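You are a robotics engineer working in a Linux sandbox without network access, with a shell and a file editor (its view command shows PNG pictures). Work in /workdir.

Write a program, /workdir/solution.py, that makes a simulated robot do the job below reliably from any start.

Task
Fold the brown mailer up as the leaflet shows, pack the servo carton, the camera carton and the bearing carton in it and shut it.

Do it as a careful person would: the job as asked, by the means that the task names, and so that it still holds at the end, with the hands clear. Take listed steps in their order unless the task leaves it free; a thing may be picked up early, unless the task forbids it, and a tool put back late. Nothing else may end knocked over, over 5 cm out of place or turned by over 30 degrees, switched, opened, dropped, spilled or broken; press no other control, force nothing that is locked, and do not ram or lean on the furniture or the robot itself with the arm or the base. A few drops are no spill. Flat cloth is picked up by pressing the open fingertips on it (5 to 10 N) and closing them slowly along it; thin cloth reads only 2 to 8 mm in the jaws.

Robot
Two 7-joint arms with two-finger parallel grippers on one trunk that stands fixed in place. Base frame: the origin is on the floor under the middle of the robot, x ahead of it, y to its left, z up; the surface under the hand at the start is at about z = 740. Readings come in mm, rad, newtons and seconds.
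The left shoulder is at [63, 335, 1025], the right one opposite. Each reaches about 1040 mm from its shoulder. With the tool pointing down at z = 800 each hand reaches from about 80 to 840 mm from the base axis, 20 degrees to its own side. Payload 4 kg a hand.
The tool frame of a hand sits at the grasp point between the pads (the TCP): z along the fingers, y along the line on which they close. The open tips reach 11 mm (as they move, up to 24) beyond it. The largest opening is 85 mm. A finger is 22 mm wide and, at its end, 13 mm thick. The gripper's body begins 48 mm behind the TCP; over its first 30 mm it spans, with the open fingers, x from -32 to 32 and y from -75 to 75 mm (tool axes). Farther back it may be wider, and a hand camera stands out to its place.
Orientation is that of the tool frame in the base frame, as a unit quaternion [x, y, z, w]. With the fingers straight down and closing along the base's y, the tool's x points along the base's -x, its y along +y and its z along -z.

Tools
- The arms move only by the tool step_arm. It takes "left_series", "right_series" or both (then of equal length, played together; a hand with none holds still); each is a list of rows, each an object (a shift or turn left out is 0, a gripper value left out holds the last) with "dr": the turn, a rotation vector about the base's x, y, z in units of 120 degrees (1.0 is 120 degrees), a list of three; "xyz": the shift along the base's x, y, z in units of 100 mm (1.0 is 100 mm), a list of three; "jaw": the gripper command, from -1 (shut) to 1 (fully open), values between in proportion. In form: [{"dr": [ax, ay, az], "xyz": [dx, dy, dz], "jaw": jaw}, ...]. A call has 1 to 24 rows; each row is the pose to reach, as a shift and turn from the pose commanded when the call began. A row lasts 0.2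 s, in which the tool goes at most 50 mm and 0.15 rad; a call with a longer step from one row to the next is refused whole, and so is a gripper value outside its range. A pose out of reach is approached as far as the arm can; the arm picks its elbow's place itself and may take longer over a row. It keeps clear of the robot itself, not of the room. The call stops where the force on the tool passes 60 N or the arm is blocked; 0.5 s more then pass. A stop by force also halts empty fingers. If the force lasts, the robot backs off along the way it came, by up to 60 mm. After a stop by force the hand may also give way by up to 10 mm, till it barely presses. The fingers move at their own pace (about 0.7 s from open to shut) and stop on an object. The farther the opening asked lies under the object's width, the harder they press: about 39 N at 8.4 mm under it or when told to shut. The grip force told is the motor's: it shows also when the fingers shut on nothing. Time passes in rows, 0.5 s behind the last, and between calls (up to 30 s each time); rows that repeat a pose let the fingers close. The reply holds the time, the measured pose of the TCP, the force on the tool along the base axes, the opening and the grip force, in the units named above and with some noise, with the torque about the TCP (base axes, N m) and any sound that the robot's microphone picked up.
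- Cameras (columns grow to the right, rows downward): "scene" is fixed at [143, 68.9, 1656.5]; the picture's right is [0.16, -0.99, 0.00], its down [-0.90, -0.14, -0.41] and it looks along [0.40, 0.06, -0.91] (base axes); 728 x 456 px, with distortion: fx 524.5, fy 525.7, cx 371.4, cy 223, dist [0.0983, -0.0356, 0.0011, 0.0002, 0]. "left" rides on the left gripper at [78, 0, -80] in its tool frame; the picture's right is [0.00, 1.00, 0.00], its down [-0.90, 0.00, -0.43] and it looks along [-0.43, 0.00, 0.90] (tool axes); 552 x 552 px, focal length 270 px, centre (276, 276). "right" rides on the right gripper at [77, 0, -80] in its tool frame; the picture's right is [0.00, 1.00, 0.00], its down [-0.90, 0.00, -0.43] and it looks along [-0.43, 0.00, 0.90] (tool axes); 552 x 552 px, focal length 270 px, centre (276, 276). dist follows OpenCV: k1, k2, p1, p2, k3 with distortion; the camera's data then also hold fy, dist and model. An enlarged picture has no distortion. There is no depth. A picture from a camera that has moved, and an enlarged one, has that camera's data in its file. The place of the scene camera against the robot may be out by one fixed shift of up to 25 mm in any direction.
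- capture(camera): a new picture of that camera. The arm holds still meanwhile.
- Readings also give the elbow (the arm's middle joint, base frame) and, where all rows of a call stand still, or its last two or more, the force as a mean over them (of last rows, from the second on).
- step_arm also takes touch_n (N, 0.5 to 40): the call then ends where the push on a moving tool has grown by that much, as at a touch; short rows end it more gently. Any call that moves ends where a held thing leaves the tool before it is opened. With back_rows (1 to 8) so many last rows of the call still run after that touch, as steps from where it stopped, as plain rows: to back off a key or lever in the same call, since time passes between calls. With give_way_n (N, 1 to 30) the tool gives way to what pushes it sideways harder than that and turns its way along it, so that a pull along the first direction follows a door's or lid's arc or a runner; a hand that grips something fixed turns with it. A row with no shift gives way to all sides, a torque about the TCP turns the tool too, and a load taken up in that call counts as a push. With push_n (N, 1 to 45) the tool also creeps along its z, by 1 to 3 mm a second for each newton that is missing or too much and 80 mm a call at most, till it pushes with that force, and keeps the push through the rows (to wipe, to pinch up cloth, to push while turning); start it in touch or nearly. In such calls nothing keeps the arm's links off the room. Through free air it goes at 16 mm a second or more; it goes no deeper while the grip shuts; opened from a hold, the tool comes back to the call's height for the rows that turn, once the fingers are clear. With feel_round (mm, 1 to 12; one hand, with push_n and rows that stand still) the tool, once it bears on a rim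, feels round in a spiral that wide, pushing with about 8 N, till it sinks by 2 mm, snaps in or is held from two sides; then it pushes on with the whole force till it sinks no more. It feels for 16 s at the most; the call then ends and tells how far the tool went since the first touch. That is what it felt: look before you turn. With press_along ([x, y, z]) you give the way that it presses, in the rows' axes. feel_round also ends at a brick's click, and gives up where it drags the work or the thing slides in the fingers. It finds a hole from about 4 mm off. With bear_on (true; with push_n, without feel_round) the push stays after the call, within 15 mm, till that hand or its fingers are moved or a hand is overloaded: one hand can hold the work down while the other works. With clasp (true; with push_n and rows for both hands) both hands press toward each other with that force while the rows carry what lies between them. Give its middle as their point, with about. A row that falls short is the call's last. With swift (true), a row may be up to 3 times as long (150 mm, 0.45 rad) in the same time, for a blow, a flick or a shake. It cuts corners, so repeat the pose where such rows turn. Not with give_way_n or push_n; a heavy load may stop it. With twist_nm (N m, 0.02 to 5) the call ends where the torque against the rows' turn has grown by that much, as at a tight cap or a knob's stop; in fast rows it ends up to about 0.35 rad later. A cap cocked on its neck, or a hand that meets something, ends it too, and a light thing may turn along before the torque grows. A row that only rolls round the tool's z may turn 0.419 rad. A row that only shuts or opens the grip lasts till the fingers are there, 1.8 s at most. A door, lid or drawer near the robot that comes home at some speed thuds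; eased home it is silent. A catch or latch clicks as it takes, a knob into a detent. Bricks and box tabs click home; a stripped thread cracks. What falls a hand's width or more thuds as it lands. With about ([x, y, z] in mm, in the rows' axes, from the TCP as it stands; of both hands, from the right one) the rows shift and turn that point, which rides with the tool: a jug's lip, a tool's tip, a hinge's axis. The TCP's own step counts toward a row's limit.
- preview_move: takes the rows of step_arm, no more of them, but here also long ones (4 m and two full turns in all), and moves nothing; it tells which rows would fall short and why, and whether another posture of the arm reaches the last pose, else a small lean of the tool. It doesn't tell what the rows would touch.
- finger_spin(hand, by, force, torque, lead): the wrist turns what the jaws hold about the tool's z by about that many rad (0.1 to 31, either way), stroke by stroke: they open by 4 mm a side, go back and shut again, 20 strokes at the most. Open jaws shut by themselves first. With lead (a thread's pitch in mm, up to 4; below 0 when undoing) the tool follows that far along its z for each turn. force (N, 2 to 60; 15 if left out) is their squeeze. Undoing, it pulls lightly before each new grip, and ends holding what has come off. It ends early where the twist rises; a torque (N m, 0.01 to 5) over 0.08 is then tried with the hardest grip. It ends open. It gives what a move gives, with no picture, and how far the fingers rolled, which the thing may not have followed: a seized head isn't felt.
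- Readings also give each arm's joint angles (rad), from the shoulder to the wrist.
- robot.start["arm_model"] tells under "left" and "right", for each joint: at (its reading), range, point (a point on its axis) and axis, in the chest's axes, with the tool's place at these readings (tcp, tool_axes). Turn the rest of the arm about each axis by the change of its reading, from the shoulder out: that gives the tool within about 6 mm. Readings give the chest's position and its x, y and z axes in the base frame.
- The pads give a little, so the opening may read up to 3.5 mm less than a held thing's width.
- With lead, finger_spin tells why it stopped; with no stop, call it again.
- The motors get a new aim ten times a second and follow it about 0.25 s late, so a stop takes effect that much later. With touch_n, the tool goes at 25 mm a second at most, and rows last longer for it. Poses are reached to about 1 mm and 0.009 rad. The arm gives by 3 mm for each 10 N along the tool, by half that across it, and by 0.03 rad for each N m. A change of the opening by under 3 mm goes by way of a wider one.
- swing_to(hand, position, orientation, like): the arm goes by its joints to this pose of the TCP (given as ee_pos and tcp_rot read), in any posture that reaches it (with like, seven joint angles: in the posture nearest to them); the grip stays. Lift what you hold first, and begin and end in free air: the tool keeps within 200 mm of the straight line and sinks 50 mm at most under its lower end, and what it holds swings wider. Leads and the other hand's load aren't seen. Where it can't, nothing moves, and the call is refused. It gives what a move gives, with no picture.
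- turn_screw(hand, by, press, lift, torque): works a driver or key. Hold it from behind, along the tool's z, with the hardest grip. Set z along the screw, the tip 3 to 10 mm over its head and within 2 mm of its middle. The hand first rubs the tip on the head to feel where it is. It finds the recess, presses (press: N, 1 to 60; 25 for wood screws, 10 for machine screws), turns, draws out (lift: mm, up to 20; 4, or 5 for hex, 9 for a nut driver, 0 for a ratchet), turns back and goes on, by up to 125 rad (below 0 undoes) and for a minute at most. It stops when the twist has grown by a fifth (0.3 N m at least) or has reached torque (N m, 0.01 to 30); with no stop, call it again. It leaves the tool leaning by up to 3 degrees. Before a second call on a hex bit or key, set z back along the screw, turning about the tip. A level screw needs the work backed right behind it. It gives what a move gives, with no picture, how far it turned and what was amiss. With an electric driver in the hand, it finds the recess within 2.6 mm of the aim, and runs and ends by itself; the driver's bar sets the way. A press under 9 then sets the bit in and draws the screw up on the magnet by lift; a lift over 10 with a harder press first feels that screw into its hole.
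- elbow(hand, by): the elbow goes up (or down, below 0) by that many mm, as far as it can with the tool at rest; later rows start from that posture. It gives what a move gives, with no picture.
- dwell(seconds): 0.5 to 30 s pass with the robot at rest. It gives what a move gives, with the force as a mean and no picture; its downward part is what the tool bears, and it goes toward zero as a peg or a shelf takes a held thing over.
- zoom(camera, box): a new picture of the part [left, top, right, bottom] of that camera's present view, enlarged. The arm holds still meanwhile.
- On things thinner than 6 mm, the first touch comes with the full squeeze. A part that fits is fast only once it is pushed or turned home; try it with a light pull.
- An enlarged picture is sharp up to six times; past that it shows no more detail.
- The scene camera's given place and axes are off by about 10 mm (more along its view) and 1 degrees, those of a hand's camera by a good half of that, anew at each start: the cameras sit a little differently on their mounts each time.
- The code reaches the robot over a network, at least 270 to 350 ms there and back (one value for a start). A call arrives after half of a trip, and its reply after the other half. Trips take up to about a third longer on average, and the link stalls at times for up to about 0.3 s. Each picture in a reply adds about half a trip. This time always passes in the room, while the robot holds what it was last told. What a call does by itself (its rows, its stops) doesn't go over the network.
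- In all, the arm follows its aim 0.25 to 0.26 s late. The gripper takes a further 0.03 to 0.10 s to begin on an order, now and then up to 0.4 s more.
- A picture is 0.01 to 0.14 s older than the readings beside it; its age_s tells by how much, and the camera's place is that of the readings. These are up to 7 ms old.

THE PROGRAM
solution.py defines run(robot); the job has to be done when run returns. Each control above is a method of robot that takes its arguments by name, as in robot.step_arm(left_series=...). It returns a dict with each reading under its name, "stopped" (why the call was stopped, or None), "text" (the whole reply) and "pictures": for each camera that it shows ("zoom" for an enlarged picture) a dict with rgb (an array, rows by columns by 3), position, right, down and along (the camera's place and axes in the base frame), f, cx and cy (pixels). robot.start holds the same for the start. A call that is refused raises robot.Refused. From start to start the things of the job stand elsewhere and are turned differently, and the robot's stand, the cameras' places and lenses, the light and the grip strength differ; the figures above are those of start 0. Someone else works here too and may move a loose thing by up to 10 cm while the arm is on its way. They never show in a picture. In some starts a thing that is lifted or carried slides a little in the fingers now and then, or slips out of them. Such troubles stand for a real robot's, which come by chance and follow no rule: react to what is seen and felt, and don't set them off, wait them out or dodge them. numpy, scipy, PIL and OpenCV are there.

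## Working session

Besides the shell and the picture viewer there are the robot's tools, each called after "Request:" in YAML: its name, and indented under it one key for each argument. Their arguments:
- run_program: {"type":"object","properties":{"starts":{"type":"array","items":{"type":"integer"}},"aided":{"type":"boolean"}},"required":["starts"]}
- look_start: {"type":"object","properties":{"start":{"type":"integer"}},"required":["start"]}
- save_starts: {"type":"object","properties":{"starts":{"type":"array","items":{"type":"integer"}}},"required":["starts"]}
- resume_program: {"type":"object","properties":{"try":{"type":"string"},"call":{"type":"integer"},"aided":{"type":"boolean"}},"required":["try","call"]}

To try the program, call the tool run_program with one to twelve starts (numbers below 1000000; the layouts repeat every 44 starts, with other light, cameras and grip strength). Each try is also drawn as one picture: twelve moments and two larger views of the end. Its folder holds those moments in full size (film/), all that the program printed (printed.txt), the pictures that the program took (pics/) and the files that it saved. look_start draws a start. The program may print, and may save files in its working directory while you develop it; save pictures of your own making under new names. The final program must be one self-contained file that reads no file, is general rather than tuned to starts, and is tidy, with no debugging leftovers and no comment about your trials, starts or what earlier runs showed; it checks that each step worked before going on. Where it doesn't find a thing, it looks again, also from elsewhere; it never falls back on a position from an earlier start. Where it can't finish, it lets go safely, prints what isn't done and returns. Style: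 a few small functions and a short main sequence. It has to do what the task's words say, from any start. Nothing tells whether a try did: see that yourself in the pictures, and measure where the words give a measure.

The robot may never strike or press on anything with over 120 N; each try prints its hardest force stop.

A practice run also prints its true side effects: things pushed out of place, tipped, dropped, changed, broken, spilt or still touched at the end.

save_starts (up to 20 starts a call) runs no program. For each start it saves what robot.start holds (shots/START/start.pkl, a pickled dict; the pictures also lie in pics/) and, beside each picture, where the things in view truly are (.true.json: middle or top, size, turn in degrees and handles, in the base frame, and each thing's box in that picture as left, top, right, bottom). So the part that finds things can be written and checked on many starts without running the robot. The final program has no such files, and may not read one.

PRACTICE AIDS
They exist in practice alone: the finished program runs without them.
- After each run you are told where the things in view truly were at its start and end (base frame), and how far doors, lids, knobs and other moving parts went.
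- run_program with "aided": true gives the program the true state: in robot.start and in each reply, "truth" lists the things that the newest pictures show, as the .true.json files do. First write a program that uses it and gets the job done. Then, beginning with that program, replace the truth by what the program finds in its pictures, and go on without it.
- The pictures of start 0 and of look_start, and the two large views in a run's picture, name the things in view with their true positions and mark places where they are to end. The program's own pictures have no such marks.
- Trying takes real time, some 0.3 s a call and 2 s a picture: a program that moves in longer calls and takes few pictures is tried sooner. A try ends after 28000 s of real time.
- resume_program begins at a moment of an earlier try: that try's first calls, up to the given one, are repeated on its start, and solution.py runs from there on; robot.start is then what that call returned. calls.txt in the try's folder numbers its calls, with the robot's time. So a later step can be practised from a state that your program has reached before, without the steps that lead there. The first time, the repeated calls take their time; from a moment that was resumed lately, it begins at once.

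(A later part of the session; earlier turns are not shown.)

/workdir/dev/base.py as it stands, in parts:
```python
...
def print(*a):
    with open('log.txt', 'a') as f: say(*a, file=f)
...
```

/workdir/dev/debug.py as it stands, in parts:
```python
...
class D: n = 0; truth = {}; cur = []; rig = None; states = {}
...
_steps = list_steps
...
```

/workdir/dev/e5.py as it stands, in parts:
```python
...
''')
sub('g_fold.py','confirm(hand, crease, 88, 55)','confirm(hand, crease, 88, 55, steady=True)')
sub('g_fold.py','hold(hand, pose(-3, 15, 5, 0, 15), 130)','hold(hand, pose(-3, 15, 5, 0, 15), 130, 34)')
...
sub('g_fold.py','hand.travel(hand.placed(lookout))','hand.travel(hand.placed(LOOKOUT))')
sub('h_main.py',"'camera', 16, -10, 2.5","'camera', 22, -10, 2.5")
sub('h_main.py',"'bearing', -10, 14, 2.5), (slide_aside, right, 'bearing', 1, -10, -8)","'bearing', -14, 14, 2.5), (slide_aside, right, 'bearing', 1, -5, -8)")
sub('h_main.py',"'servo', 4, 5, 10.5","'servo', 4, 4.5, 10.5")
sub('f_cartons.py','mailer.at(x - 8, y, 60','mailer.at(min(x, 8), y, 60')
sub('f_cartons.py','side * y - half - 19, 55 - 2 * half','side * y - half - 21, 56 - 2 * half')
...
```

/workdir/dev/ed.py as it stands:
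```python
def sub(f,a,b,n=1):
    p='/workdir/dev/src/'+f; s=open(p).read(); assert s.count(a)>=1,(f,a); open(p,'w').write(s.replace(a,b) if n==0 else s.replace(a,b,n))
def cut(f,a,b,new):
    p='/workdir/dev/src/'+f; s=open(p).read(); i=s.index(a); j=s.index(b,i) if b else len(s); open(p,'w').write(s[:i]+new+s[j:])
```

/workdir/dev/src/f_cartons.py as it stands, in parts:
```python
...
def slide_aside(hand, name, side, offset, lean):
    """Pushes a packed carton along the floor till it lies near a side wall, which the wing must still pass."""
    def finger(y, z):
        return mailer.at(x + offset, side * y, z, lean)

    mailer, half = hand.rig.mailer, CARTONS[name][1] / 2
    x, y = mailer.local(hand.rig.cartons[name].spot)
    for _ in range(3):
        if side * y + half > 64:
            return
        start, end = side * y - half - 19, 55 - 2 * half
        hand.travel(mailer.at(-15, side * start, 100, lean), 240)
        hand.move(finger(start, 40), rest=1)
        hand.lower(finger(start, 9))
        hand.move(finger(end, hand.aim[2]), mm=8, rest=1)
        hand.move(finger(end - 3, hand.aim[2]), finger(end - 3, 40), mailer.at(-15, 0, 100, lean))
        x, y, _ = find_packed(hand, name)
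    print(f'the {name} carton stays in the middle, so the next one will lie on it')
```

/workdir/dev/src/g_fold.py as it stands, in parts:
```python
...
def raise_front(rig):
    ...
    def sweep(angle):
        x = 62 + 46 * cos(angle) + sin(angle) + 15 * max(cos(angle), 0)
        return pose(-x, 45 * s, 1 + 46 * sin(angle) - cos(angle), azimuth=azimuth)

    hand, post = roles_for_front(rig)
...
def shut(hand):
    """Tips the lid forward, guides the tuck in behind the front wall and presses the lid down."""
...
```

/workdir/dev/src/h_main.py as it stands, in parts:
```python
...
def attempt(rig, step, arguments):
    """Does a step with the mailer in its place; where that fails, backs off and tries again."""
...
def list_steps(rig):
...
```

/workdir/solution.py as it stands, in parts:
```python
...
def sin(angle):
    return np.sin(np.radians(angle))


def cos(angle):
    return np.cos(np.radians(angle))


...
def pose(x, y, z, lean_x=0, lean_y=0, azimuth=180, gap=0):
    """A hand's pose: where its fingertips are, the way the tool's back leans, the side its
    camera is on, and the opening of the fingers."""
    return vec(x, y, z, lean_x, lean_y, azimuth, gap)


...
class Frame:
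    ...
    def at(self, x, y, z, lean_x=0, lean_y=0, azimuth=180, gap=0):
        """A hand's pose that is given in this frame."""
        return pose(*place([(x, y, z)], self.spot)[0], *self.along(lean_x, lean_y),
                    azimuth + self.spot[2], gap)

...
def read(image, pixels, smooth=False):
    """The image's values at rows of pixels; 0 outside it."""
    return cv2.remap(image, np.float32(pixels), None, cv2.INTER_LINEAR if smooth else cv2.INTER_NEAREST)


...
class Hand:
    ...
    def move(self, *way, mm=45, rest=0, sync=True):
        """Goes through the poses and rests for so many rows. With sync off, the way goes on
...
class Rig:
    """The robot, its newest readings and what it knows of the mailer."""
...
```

```bash
cd /workdir; dev/L 071_start33 2 | head -120 | cut -c1-220
```

```text
#64 STEP 2 raise_front
#83 confirm front 25 | Fr 25/25
#104 confirm front 27 | Fr 26/27
#104 FAILED the front crease stands at 27 degrees [-1 45 132] F[0 0 0] [0 -179 1] F[-2 -3 23] 
#132 confirm front 27 | Fr 25/27
#132 FAILED the front crease stands at 27 degrees [2 48 130] F[0 0 0] [3 -181 0] F[-2 -4 24] 
#160 confirm front 85 | Fr 86/85
#166 STEP 3 make_room
#168 carton camera [273. -95. 54.8] err [-1. 0. -0.2] [-246. , -152.5, 8. ]), 0)
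#168 carton bearing [410. -111.5 108.8] err [0. -1.5 0.8] [-143.2, -242.8, 8. ]), 0)
#168 carton servo [675.5 -44. 99. ] err [-0.5 -1. -1. ] [113.2, -340.5, 10. ]), 0)
#168 STEP 4 move_on
#181 STEP 5 raise_back left
#199 confirm tuck 33 | Fr 86/85 Tu 32/33 LFE -1/-8 RFE -1/-8
#222 confirm back 83 | Fr 85/86 Ba 84/83
#227 STEP 6 move_on
#239 STEP 7 fold_ear left back
#257 confirm left back ear 88 | Fr 86/86 Ba 76/76 LBE 87/88 RFE -1/-5
#257 STEP 8 fold_ear left front
#268 confirm left front ear 88 | Fr 76/76 Ba 76/76 Li 1/7 LFE 89/88 LBE 87/88
#268 STEP 9 fold_ear right back
#288 confirm right back ear 88 | Fr 76/77 Ba 75/75 Li 1/8 LFE 89/88 LBE 87/88 RBE 86/88
#288 STEP 10 fold_ear right front
#299 confirm right front ear 88 | Fr 78/78 Ba 75/76 Li 1/3 LFE 89/88 LBE 87/88 RFE 89/88 RBE 86/88
#299 STEP 11 square_walls right
#311 confirm back 84 | Fr 86/81 Ba 84/84 Li 1/6 LFE 89/88 LBE 87/88 RFE 89/88 RBE 86/88
#311 STEP 12 raise_side right
#323 confirm right inner 27 | Fr 86/86 Ba 84/82 Li 1/7 LFE 89/88 LBE 87/88 RFE 89/88 RBE 86/88 RI 26/27
#335 confirm right outer 43 | Fr 86/81 Ba 84/84 Li 1/6 LFE 89/88 LBE 87/88 RFE 89/88 RBE 86/88 RO 43/43 RI 25/27
#335 STEP 13 raise_side left
#355 confirm left inner 29 | Fr 86/86 Ba 83/82 Li 1/7 LFE 89/88 LBE 86/88 LI 27/29 RFE 89/88 RBE 86/88 RO 42/42
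#368 confirm left outer 43 | Fr 86/80 Ba 83/83 Li 1/5 LFE 89/88 LBE 87/88 LI 25/27 RFE 89/88 RBE 86/89 RO 42/42 RI 25/25
#368 STEP 14 lock_side left
#388 HEARD heard: click
#395 confirm left outer 90 | Fr 86/86 Ba 83/84 Li 1/5 LFE 89/90 LO 90/90 LR 87/85 LI 92/95 RFE 89/88 RBE 86/89 RO 42/43
#395 STEP 15 lock_side right
#423 HEARD heard: click
#429 confirm right outer 89 | Fr 86/86 Ba 84/83 LFE 89/90 LBE 89/90 LO 90/90 LR 87/85 LI 92/95 RFE 89/90 RO 90/89 RR 88/85 RI 92/95
#429 STEP 16 put_in right camera 22 -10 2.5
#434 carton camera [273.5 -95.5 54.8] err [-0.5 -0.5 -0.2] [-256.1, -255.8, 8. ]), 0)
#436 carton camera [273.5 -95.5 54.8] err [-0.5 -0.5 -0.2] [-256.1, -255.8, 8. ]), 0)
#456 carton camera [509.5 187. 8.2] err [-1.5 0. 0.2] [17.8, -9.6, 10. ]), 0)
#456 STEP 17 slide_aside right camera -1 0 -14
#466 carton camera [515.5 148. 9. ] err [-0.5 -1. 1. ] [17.5, -47.9, 10. ]), 0)
#466 STEP 18 put_in right bearing -9 23 2.5
#470 carton bearing [409. -111.5 108.8] err [-1. -1.5 0.8] [-123.5, -289.6, 8. ]), 0)
#472 carton bearing [409. -111.5 107.2] err [-1. -1.5 -0.8] [-123.5, -289.6, 8. ]), 0)
#492 carton bearing [476.5 214.5 8.2] err [-1.5 0.5 0.2] [-11.1, 21.8, 10. ]), 0)
#492 STEP 19 slide_aside right bearing 1 -7 -8
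#502 carton bearing [473.5 240.5 6.8] err [-0.5 0.5 0.8] [-11.4, 48.1, 10. ]), 0)
#502 STEP 20 put_in right servo 4 4 10.5
#506 carton servo [675. -44. 99.8] err [-1. -1. -0.2] [149.2, -260.3, 10. ]), 0)
#508 carton servo [624.5 -91.5 100.5] err [-0.5 -0.5 -0.5] [92. , -300.7, 10. ]), 0)
#513 carton servo [624. -92.5 100.5] err [-1. -1.5 -0.5] [92. , -300.7, 10. ]), 0)
#515 carton servo [624. -92. 100.5] err [-1. -1. -0.5] [92. , -300.7, 10. ]), 0)
#535 carton servo [492. 199.5 8.2] err [-1. 0.5 0.2] [1.7, 4.8, 13. ]), 0)
#535 STEP 21 fold_wing left
#560 confirm left wing 90 | Fr 86/86 Ba 87/86 Li 0/-4 Tu 1/17 LW 91/90 LR 87/85 RFE 91/90 RBE 91/90 RW 1/6 RO 90/90 RR 88/85 RI 92/95
#560 STEP 22 fold_tuck right
#594 confirm tuck 54 | Fr 86/87 Ba 86/85 Tu 56/54 LFE 90/90 LBE 90/90 LW 91/90 LO 90/90 LR 87/85 LI 92/95 RR 87/85
#594 STEP 23 fold_wing right
#616 confirm right wing 90 | Fr 86/86 Ba 89/88 Tu 56/56 LFE 90/90 LW 91/90 LO 90/90 LR 87/85 LI 92/95 RW 89/90 RR 87/85
#616 STEP 24 shut right
#630 PEEK [-31 -17 81] F[2 0 2]
#632 PEEK [-40 -15 63] F[-1 1 2]
#637 confirm lid 91 | Fr 85/86 Ba 91/88 Li 90/91 Tu 89/88 LFE 89/90 LW 91/90 LO 90/90 LR 87/85 LI 92/95 RW 89/90 RO 90/88 RR 86/85 RI 93/95
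#637 STEP 25 square_ends right
#670 confirm lid 91 | Fr 89/89 Ba 91/89 Li 90/91 Tu 89/88 LFE 90/90 LW 91/90 LO 90/90 LR 87/85 LI 92/95 RFE 89/87 RW 89/90 RO 90/88 RR 86/85 RI 93/95
#675 END
```

```bash
cd /workdir; cat dev/J; dev/J 071_start33 84 162 | cut -c1-200
```

```text
#!/bin/bash
awk -F'#' -v a=$2 -v b=$3 '{split($2,x," "); if (x[1]>=a && x[1]<=b) print}' /workdir/runs/$1/joints.txt | if [ -z "$4" ]; then sed -E 's/\[ *-?[0-9]+( +-?[0-9]+){6} *\] e-?[0-9]+//g'; else cat; fi | sed -E 's/ +/ /g; s/\[ /[/g; s/step_ \| //' | cut -c1-190
#84 | [-142 28 32] F[0 0 0] | [23 29 20] F[0 1 -1] 
#85 | [-142 28 32] F[0 0 0] | [23 29 44] F[-1 0 0] 
#86 | [-142 28 32] F[0 0 0] | [-2 -181 45] F[0 0 0] 
#87 | swing | [-142 28 32] F[0 -1 0] | [0 -180 45] F[1 0 -1] 
#89 | [-138 29 32] F[0 0 0] | [0 -180 45] F[0 0 0] 
#90 | [-138 29 32] F[0 -1 0] | [-1 -179 9] F[-1 0 0] 
#91 | [-138 29 32] F[0 0 -1] | [-1 -179 2] F[1 1 2] 
#92 | [-138 29 32] F[0 0 0] | [0 -179 1] F[-2 -3 19] 
#93 | [-139 28 61] F[0 0 0] | [0 -179 1] F[-2 -3 23] 
#94 | [-127 44 59] F[1 0 0] | [0 -179 1] F[0 -3 24] 
#96 | [-128 46 16] F[0 1 0] | [0 -179 1] F[-2 -4 24] 
#97 | [-28 46 33] F[0 0 0] | [1 -179 1] F[-2 -2 23] 
#98 | [-23 45 26] F[0 -1 -1] | [1 -179 1] F[-2 -2 23] 
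#99 | dwell | [-23 46 26] F[0 0 0] | [1 -179 1] F[-2 -2 23] 
#100 | [-84 46 45] F[0 0 0] | [1 -179 1] F[-2 -2 24] 
#101 | [-84 46 104] F[0 0 0] | [1 -179 1] F[-2 -2 22] 
#102 | [3 45 132] F[0 0 0] | [1 -179 1] F[-2 -3 23] 
#105 | [-2 45 130] F[0 0 0] | [0 -179 1] F[-2 -2 23] 
#106 | [-2 45 181] F[0 0 0] | [0 -179 1] F[-2 -2 22] 
#107 | [166 252 281] F[0 -1 0] | [0 -179 1] F[-1 -2 23] 
#108 | swing | [166 252 280] F[0 1 0] | [0 -178 1] F[-2 -2 24] 
#109 | [166 251 280] F[0 0 0] | [-1 -180 27] F[-1 0 1] 
#110 | [166 251 280] F[0 0 0] | [0 -181 28] F[0 0 0] 
#111 | [166 251 280] F[0 0 -1] | [-3 -179 76] F[0 0 0] 
#112 | [166 251 280] F[0 0 0] | [-2 -178 109] F[0 0 0] 
#113 | swing | [166 251 280] F[0 1 0] | [-2 -180 110] F[0 0 0] 
#114 | [166 251 280] F[0 1 0] | [-171 -207 280] F[0 0 0] 
#115 | swing | [166 251 280] F[0 0 0] | [-171 -208 280] F[0 0 0] 
#116 | [166 251 280] F[0 1 0] | [-2 -179 42] F[0 0 0] 
#118 | [167 251 280] F[-1 0 0] | [1 -180 12] F[0 1 0] 
#119 | [167 251 280] F[0 0 0] | [1 -181 5] F[-1 0 0] 
#120 | [166 251 280] F[0 0 0] | [3 -181 0] F[-2 -4 18] 
#121 | swing | [167 251 280] F[0 -1 0] | [3 -181 0] F[-3 -4 24] 
#122 | [-126 43 61] F[0 0 0] | [3 -181 0] F[-2 -6 24] 
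#124 | [-129 48 16] F[-1 0 1] | [3 -181 0] F[-4 -6 24] 
#125 | [-28 48 31] F[0 0 0] | [3 -181 0] F[-2 -5 24] 
#126 | [-24 47 24] F[-1 1 0] | [3 -181 0] F[-3 -5 24] 
#127 | dwell | [-23 47 24] F[0 0 0] | [3 -181 0] F[-3 -5 24] 
#128 | [-83 47 43] F[0 0 0] | [3 -181 0] F[-2 -5 24] 
#129 | [-83 48 106] F[0 0 0] | [3 -181 0] F[-2 -5 23] 
#130 | [2 47 130] F[0 0 0] | [2 -181 0] F[-2 -4 24] 
#133 | [0 47 130] F[0 0 0] | [3 -181 0] F[-2 -5 24] 
#134 | [0 46 181] F[0 0 -1] | [3 -181 0] F[-2 -5 24] 
#135 | [166 253 281] F[0 0 0] | [3 -181 0] F[-3 -5 24] 
#136 | swing | [166 252 281] F[0 -1 0] | [3 -181 0] F[-2 -5 24] 
#137 | [166 252 280] F[0 0 0] | [1 -179 28] F[0 -1 0] 
#138 | [166 252 280] F[0 0 0] | [1 -179 27] F[0 0 0] 
#139 | [166 252 280] F[-1 0 1] | [1 -178 79] F[0 0 0] 
#140 | [166 252 280] F[0 0 0] | [0 -178 110] F[0 0 -1] 
#141 | swing | [166 252 280] F[0 0 0] | [0 -178 110] F[1 0 -1] 
#142 | [166 252 280] F[-1 0 0] | [-170 -206 282] F[-1 0 0] 
#143 | swing | [166 252 280] F[0 0 0] | [-170 -206 282] F[0 1 0] 
#144 | [166 252 280] F[0 0 -1] | [0 -179 46] F[0 0 1] 
#146 | [166 251 280] F[0 0 1] | [1 -182 9] F[0 0 0] 
#147 | [166 251 280] F[0 0 0] | [1 -180 2] F[1 2 4] 
#148 | [166 252 281] F[0 0 0] | [2 -180 0] F[-2 -3 20] 
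#149 | swing | [166 251 281] F[0 0 0] | [2 -180 0] F[-2 -3 23] 
#150 | [-130 45 61] F[0 0 0] | [2 -180 0] F[-2 -3 23] 
#152 | [-124 45 15] F[1 0 0] | [1 -180 0] F[-3 -4 24] 
#153 | [-26 45 32] F[-1 -2 2] | [2 -180 0] F[-2 -2 24] 
#154 | [-22 45 28] F[-2 -1 8] | [2 -180 0] F[-1 -1 23] 
#155 | dwell | [-21 45 27] F[-1 -1 7] | [2 -180 0] F[-2 -2 23] 
#156 | [-81 45 44] F[0 -1 0] | [2 -180 0] F[-2 -2 23] 
#157 | [-81 45 104] F[0 0 0] | [2 -180 0] F[-2 -3 23] 
#158 | [-2 41 129] F[1 0 0] | [2 -180 0] F[-2 -2 23] 
#161 | [158 255 284] F[0 0 0] | [1 -179 0] F[-2 -2 23] 
#162 | swing | [156 255 280] F[-1 0 -1] | [1 -179 0] F[-3 -2 23] 
```

```bash
cd /workdir; for r in runs/071_*; do echo -n "$r "; dev/L $(basename $r) 24 | grep 'confirm lid' | sed -E 's/L[FB]E.*//; s/LW.*//' | tr '\n' ' '; echo; done; dev/L 071_start34 24 | cut -c1-200
```

```text
runs/071_start19 #574 confirm lid 91 | Fr 85/86 Ba 91/88 Li 91/91 Tu 88/88  #608 confirm lid 92 | Fr 90/91 Ba 90/88 Li 92/92 Tu 88/88  
runs/071_start21 #598 confirm lid 92 | Fr 86/86 Ba 91/87 Li 91/92 Tu 88/88  #631 confirm lid 93 | Fr 91/91 Ba 89/88 Li 93/93 Tu 87/88  
runs/071_start30 #575 confirm lid 91 | Fr 85/85 Ba 91/87 Li 91/91 Tu 88/88  #608 confirm lid 91 | Fr 89/90 Ba 91/89 Li 91/91 Tu 88/88  
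runs/071_start31 #555 confirm lid 91 | Fr 87/87 Ba 91/87 Li 91/91 Tu 89/88  #588 confirm lid 92 | Fr 91/91 Ba 90/88 Li 92/92 Tu 88/88  
runs/071_start32 #559 confirm lid 89 | Fr 84/85 Ba 84/83 Li 99/89 Tu 80/88  #592 confirm lid 93 | Fr 91/92 Ba 89/88 Li 93/93 Tu 86/88  
runs/071_start33 #637 confirm lid 91 | Fr 85/86 Ba 91/88 Li 90/91 Tu 89/88  #670 confirm lid 91 | Fr 89/89 Ba 91/89 Li 90/91 Tu 89/88  
runs/071_start34 #559 confirm lid 89 | Fr 86/86 Ba 91/87 Li 89/89 Tu 91/88  #593 confirm lid 89 | Fr 90/91 Ba 91/88 Li 89/89 Tu 91/88  
runs/071_start35 #567 confirm lid 92 | Fr 83/84 Ba 91/87 Li 91/92 Tu 88/88  #600 confirm lid 93 | Fr 91/92 Ba 89/88 Li 92/93 Tu 87/88  
runs/071_start39 #553 confirm lid 92 | Fr 85/86 Ba 91/87 Li 91/92 Tu 89/88  #586 confirm lid 92 | Fr 90/91 Ba 90/88 Li 91/92 Tu 88/88  
runs/071_start40 #563 confirm lid 92 | Fr 85/85 Ba 91/87 Li 91/92 Tu 88/88  #597 confirm lid 92 | Fr 89/90 Ba 91/88 Li 91/92 Tu 89/88  
runs/071_start41 #572 confirm lid 92 | Fr 84/85 Ba 91/87 Li 91/92 Tu 88/88  #606 confirm lid 92 | Fr 90/90 Ba 91/88 Li 91/92 Tu 88/88  
runs/071_start42 #561 confirm lid 91 | Fr 87/87 Ba 91/88 Li 91/91 Tu 88/88  #595 confirm lid 92 | Fr 90/91 Ba 90/88 Li 92/92 Tu 88/88  
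#538 STEP 24 shut right
#552 PEEK [-32 -14 80] F[1 -1 3]
#554 PEEK [-41 -14 62] F[-1 0 2]
#559 confirm lid 89 | Fr 86/86 Ba 91/87 Li 89/89 Tu 91/88 LFE 89/90 LW 92/90 LO 90/90 LR 84/85 LI 95/95 RFE 89/90 RBE 90/90 RW 90/90 RO 90/89 RR 88/85
#559 STEP 25 square_ends right
#593 confirm lid 89 | Fr 90/91 Ba 91/88 Li 89/89 Tu 91/88 LFE 91/90 LW 92/90 LO 90/90 LR 84/85 LI 95/95 RW 90/90 RO 90/89 RR 88/85 RI 91/95
#598 END
```

```bash
cd /workdir; ls runs/071_start34; cat runs/071_start34/printed.txt | tail -5; ls runs/071_start34/film; cat dev/debug.py
```

```text
calls.txt
film
film.png
joints.txt
log.txt
pics
printed.txt
solution.py
state01.pk
state02.pk
state03.pk
state04.pk
state05.pk
state06.pk
state07.pk
state08.pk
state09.pk
state10.pk
state11.pk
state12.pk
state13.pk
state14.pk
state15.pk
state16.pk
state17.pk
state18.pk
state19.pk
state20.pk
state21.pk
state22.pk
state23.pk
state24.pk
state25.pk
trace.pk
The mailer is folded, packed and shut.
00_0s.png
01_61s.png
02_108s.png
03_200s.png
04_296s.png
05_421s.png
06_586s.png
07_700s.png
08_855s.png
09_1016s.png
10_1165s.png
11_1315s.png


# ================================================================ DEBUG
import pickle, base64, zlib, time
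np.set_printoptions(precision=1, suppress=True, linewidth=200)
class D: n = 0; truth = {}; cur = []; rig = None; states = {}
def log(*a):
    with open('log.txt', 'a') as f: print('#%d' % D.n, *a, file=f)
_call = Rig.call
def call(self, tool, **kw):
    D.n += 1
    r = _call(self, tool, **kw)
    for t in r.get('truth') or []: D.truth[t['name']] = t | {'n': D.n}
    if r.get('stopped') and 'held thing' not in r['stopped']: log('STOP', r['stopped'][:100], *[local(h) for h in self.hands])
    elif r.get('stopped'): log('held-stop')
    if 'left_ee_pos' in r and tool != 'capture':
        with open('trace.pk', 'ab') as f: pickle.dump((D.n, tool, kw, {k: r[k] for k in r if k.startswith(('left_', 'right_', 'stopped'))}), f)
        with open('joints.txt', 'a') as f: print('#%d' % D.n, tool[:5], *['%s %s e%d' % (local(h), np.degrees(h.reading('joint angles')).round().astype(int), h.reading('elbow')[2] - 1025) for h in self.hands], sep=' | ', file=f)
    for l in r['text'].split('\n'):
        if 'heard' in l: log('HEARD', l[:100])
    return r
Rig.call = call
def local(h):
    m = h.rig.mailer; q = h.measured(); return '%s F%s' % (place([(*(q[:2] - m.spot[:2]), q[2])], (0, 0, -m.spot[2]))[0].round().astype(int), h.force().round().astype(int))
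def tname(c):
    c = {'front': 'front wall', 'back': 'back wall', 'tuck': 'tuck flap'}.get(c, c)
    return 'brown mailer ' + c.replace('wing', 'lid wing').replace('outer', 'outer wall').replace('inner', 'inner wall').replace('ridge', 'wall top')
def short(c): return ''.join(w[0] for w in c.split()).upper() + ('' if ' ' in c else c[1])
def tspot():
    t = D.truth.get('brown mailer')
    return None if t is None else vec(*t['centre'][:2], wrap(t['yaw'] + 90))
def angles(rig):
    out = []
    for c in CREASES:
        t = D.truth.get(tname(c)); e = rig.mailer.angles[c]
        if t and D.n - t['n'] < 4 and (abs(t['now']) > 2.5 or abs(e) > 2.5): out.append('%s %.0f/%.0f' % (short(c), t['now'], e))
    return ' '.join(out)
_fit = fit
def fit(views, mailer, *a):
    q = _fit(views, mailer, *a); t = tspot()
    log('  fit', len(views), 'm %.2f d %.1f' % q, mailer.spot, '' if t is None else 'err %s %s' % (wrap(mailer.spot - t), '' if D.n - D.truth['brown mailer']['n'] < 3 else 'old'))
    return q
_confirm = confirm
def confirm(hand, crease, *a, **k):
    try: _confirm(hand, crease, *a, **k)
    finally: log(' confirm', crease, '%.0f' % hand.rig.mailer.angles[crease], '|', angles(hand.rig))
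_find = find_carton
def find_carton(views, mailer, name, within):
    c = _find(views, mailer, name, within); t = D.truth.get(name + ' carton')
    log('  carton', name, c and c.spot, 'err', c and t and np.r_[c.spot[:2] - t['centre'][:2], wrap(c.spot[2] - t['yaw'], 90 if name == 'camera' else 180)],
        t and tspot() is not None and ('in', place([(*(t['centre'][:2] - tspot()[:2]), t['centre'][2] - 740)], (0, 0, -tspot()[2]))[0], t.get('tilt')))
    return c
def state(rig):
    return dict(cams={k: (c.error, c.cast) for k, c in rig.cameras.items()}, m=(rig.mailer.spot, dict(rig.mailer.angles), dict(rig.mailer.expected)),
                cartons={k: c.spot for k, c in rig.cartons.items()}, table=rig.table and dict(vars(rig.table)),
                station=rig.station, hands=[(h.bearing, h.post, h.aim) for h in rig.hands])
def restore(rig, s):
    for k, (e, c) in s['cams'].items(): rig.cameras[k].error, rig.cameras[k].cast = e, c
    rig.mailer.spot, rig.mailer.angles, rig.mailer.expected = s['m']
    rig.cartons = {k: Frame(*v) for k, v in s['cartons'].items()}
    rig.table = Table.__new__(Table); vars(rig.table).update(s['table'])
    rig.station = s.get('station')
    for h, v in zip(rig.hands, s['hands']): h.bearing, h.post, h.aim = v
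_steps = list_steps
def list_steps(rig):
    D.rig = rig; steps = _steps(rig); D.steps = steps
    if RESUME: D.n = RESUME[0]; restore(rig, pickle.loads(zlib.decompress(base64.b64decode(RESUME[1]))))
    D.k = FIRST
    return steps[FIRST:LAST]
_attempt = attempt
def attempt(rig, step, arguments, *a):
    log('STEP', D.k, step.__name__, *[getattr(a, 'name', a) for a in arguments if a is not rig], 't=%.0f' % rig.reply['clock'], time.strftime('%H:%M:%S'))
    if D.k: open('state%02d.pk' % D.k, 'wb').write(zlib.compress(pickle.dumps((D.n, state(rig)))))
    D.k += 1
    _attempt(rig, step, arguments, *a)
    if step is survey: log('places', rig.table.back_place, rig.table.sides_place, *[c.error for c in rig.cameras.values()])
_back = back_off
def back_off(rig):
    import sys
    log('FAILED', str(sys.exc_info()[1])[:150], *[local(h) for h in rig.hands], *[np.degrees(h.reading('joint angles')).round() for h in rig.hands])
    D.fails = getattr(D, 'fails', 0) + 1
    if D.fails > MAXFAIL:
        rig.view('scene'); log('angles', angles(rig)); raise StopIteration
    _back(rig)
_run = run
def run(robot):
    try: _run(robot)
    except StopIteration: print('debug stop')
    log('END t=%.0f' % D.rig.reply['clock'], time.strftime('%H:%M:%S'))
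_work = Hand.work
def work(self, *way, **k):
    _work(self, *way, **k)
    e = wrap(self.measured() - self.placed(way[-1]))[:6]
    if self.is_free() and abs(e).max() > 8: log('SHORT', self.name, e.round(), self.joints().round())
Hand.work = work
_straighten = straighten
def straighten(hand, name, seen, *a):
    log('STRAIGHTEN', name, vec(*seen)); _straighten(hand, name, seen, *a)
_lower = Hand.lower
def lower(self, q):
    _lower(self, q)
    if self.aim[2] > q[2] + 1: log('LOWER', '%.1f over' % (self.aim[2] - q[2]), local(self))
Hand.lower = lower
```

```bash
cd /workdir; cp -r dev/src dev/src_071; cp solution.py dev/final_071.py; cd dev; cat > /tmp/e.py <<'EOF'
from ed import *
sub('g_fold.py', """        x = 62 + 46 * cos(angle) + sin(angle) + 15 * max(cos(angle), 0)
        return pose(-x, 45 * s, 1 + 46 * sin(angle) - cos(angle), azimuth=azimuth)
""", """        overhang = max(cos(angle), 0)
        x = 62 + 46 * cos(angle) + sin(angle) + 15 * overhang
        return pose(-x, 45 * s, 1 + 46 * sin(angle) - cos(angle) - 8 * overhang, azimuth=azimuth)
""")
sub('f_cartons.py', '''    """Pushes a packed carton along the floor till it lies near a side wall, which the wing must still pass."""
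    def finger(y, z):
        return mailer.at(x + offset, side * y, z, lean)
''', '''    """Pushes a packed carton along the floor till it lies near a side wall, which the wing must still pass.
    The finger comes down by the offset off the carton's middle, where its neighbour leaves room."""
    def finger(y, z):
        return mailer.at(x + np.interp(y - start, [5, 15], [offset, 0]), side * y, z, lean)
''')
sub('f_cartons.py', '''        hand.move(finger(end, hand.aim[2]), mm=8, rest=1)
''', '''        hand.move(*[finger(y, hand.aim[2]) for y in np.linspace(start, end, 9)[1:]], mm=8, rest=1)
''')
cut('h_main.py', 'def list_steps(rig):', None, '''def list_steps(rig):
    """The parts of the job, each with the steps that do it."""
    left, right = rig.hands
    ears = [(fold_ear, hand, wall) for hand in rig.hands for wall in ('back', 'front')]
    return {
        'find the blank': [(survey, rig)],
        'raise the front wall': [(make_room, rig), (raise_front, rig)],
        'raise the back wall': [(make_room, rig), (move_on, rig), (raise_back, left)],
        'fold the ears in': [(move_on, rig), *ears, (square_walls, right)],
        'lock the side walls': [(raise_side, right), (raise_side, left), (lock_side, left), (lock_side, right)],
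        'pack the servo carton': [(put_in, right, 'servo', 19, -10, 2.5), (slide_aside, right, 'servo', -1, 0, -14)],
        'pack the camera carton': [(put_in, right, 'camera', -7, 21, 2.5), (slide_aside, right, 'camera', 1, -13, -8)],
        'pack the bearing carton': [(put_in, right, 'bearing', 4, -2, 19.5)],
        'fold the wings and the tuck': [(fold_wing, left), (fold_tuck, right), (fold_wing, right)],
        'shut the lid': [(shut, right), (square_ends, right)]}


def run(robot):
    rig = Rig(robot)
    to_do = list_steps(rig)
    try:
        for part, steps in list(to_do.items()):
            for step, *arguments in steps:
                attempt(rig, step, arguments)
            del to_do[part]
    except Failed:
        print('Not done:', ', '.join(to_do))
    else:
        print('The mailer is folded, packed and shut.')
''')
EOF
cat ed.py; PYTHONPATH=. python3 /tmp/e.py
python3 - <<'EOF'
s=open('debug.py').read()
s=s.replace("D.rig = rig; steps = _steps(rig); D.steps = steps","D.rig = rig; steps = sum(_steps(rig).values(), []); D.steps = steps")
s=s.replace("    return steps[FIRST:LAST]","    return {'%d %s' % (k, s[0].__name__): [s] for k, s in list(enumerate(steps))[FIRST:LAST]}")
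open('debug.py','w').write(s)
EOF
grep -n list_steps *.py | grep -v final_; cat x_peek.py
```

```text
def sub(f,a,b,n=1):
    p='/workdir/dev/src/'+f; s=open(p).read(); assert s.count(a)>=1,(f,a); open(p,'w').write(s.replace(a,b) if n==0 else s.replace(a,b,n))
def cut(f,a,b,new):
    p='/workdir/dev/src/'+f; s=open(p).read(); i=s.index(a); j=s.index(b,i) if b else len(s); open(p,'w').write(s[:i]+new+s[j:])
debug.py:64:_steps = list_steps
debug.py:65:def list_steps(rig):
sim.py:100:    for k,(step,*args) in enumerate(list_steps(rig)[:last]):

_shut = shut
def shut(hand):
    w = Hand.work; n = [0]
    def peek(self, *way, **k):
        w(self, *way, **k)
        if self is hand and hand.rig.station is None:
            n[0] += 1
            if n[0] in (6, 7): log('PEEK', local(self))
    Hand.work = peek
    try: _shut(hand)
    finally: Hand.work = w
```

View /workdir/start0/pics/000_scene.png

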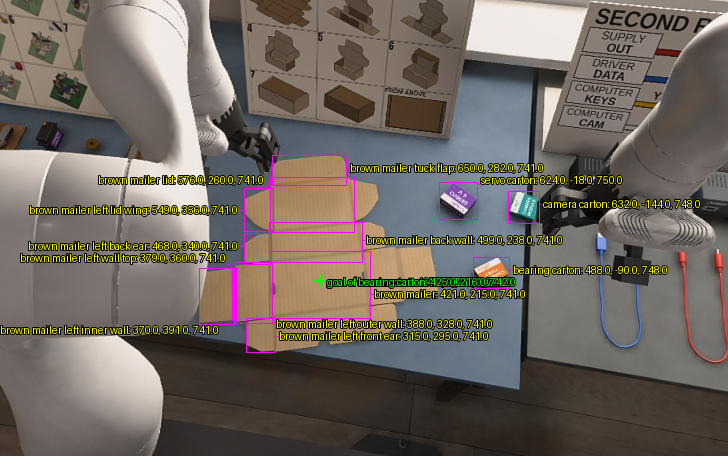

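```bash
cd /workdir; sed -i 's/enumerate(list_steps(rig)\[:last\])/enumerate(sum(list_steps(rig).values(),[])[:last])/' dev/sim.py; ls dev | head -150 | tr '\n' ' '; ls pics | head; ls runs | head -8; ls runs/001*/pics | head -20
```

```text
J L base.py blank.png col.py debug.py e1.py e2.py e3.py e4.py e5.py e6.py e7.py e8.py e9.py ed.py final_071.py k1.py k2.py k3.py k4.py k5.py k6.py k7.py k8.py k9.py kin.py lay.py layouts.pk leaf.png lg lib0.py lib1.py mk o1.py o10.py o11.py o12.py o13.py o14.py o2.py o3.py o4.py o5.py o6.py o7.py o8.py o9.py outl.py ov.py p pp.py rect.png rect.py s.png sheet.py sheet0.png sheet1.png sheet2.png sheet3.png sim.pk sim.py src src_054 src_057 src_058 src_060 src_067 src_069 src_071 steps.py steps_050.py summ.py t_survey.py tr.py util.py v1.py v2.py v3.py v4.py v5.py v6.py v7.py v8.py x_back.py x_drop.py x_lock.py x_peek.py x_short.py x_shut.py x_swing.py 004_start0
005_start0
006_start21
007_start21
008_start21
009_start21
010_start21
011_start21ls: cannot access 'runs/001*/pics': No such file or directory
```

View /workdir/dev/leaf.png

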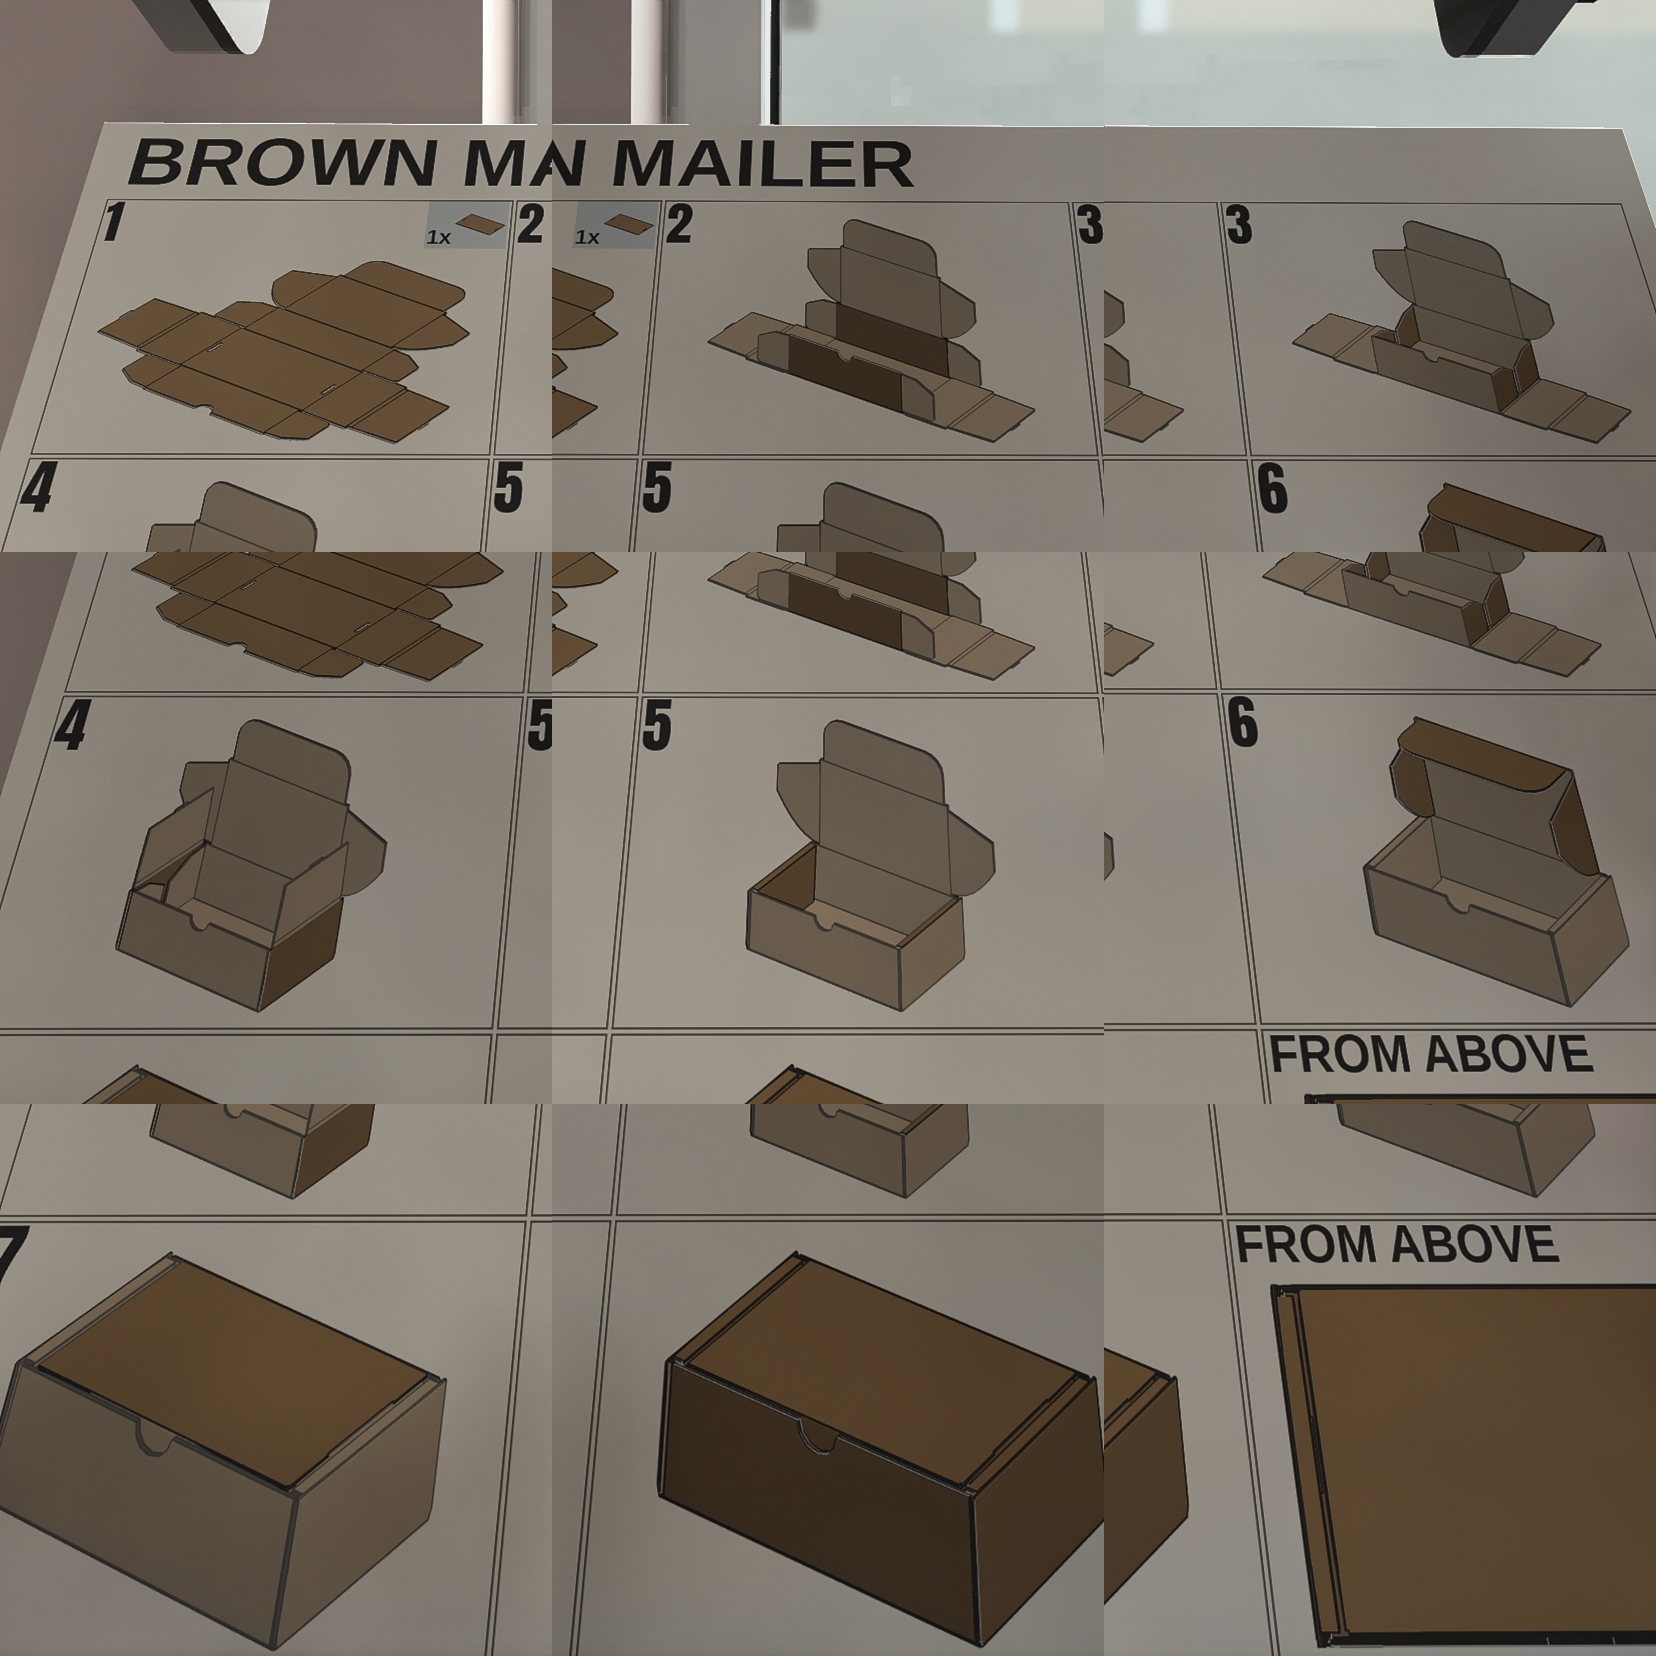

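```bash
cd /workdir; dev/mk 0: fail=12; timeout 500 python3 dev/sim.py 16:99 0 11 29 2>&1 | tail -20
```

```text
1650 lines 23:01
16 put_in | 
17 slide_aside | 
18 put_in | 
19 slide_aside | 
20 put_in | 
21 fold_wing | Rj7(1) 13@0
22 fold_tuck | Lj7(2) 9@11 9@29 | Relbow(3) 149@11 149@29 154@0
23 fold_wing | 
24 shut | 
25 square_ends | Lj7(2) 9@11 9@29
time 664.0
```

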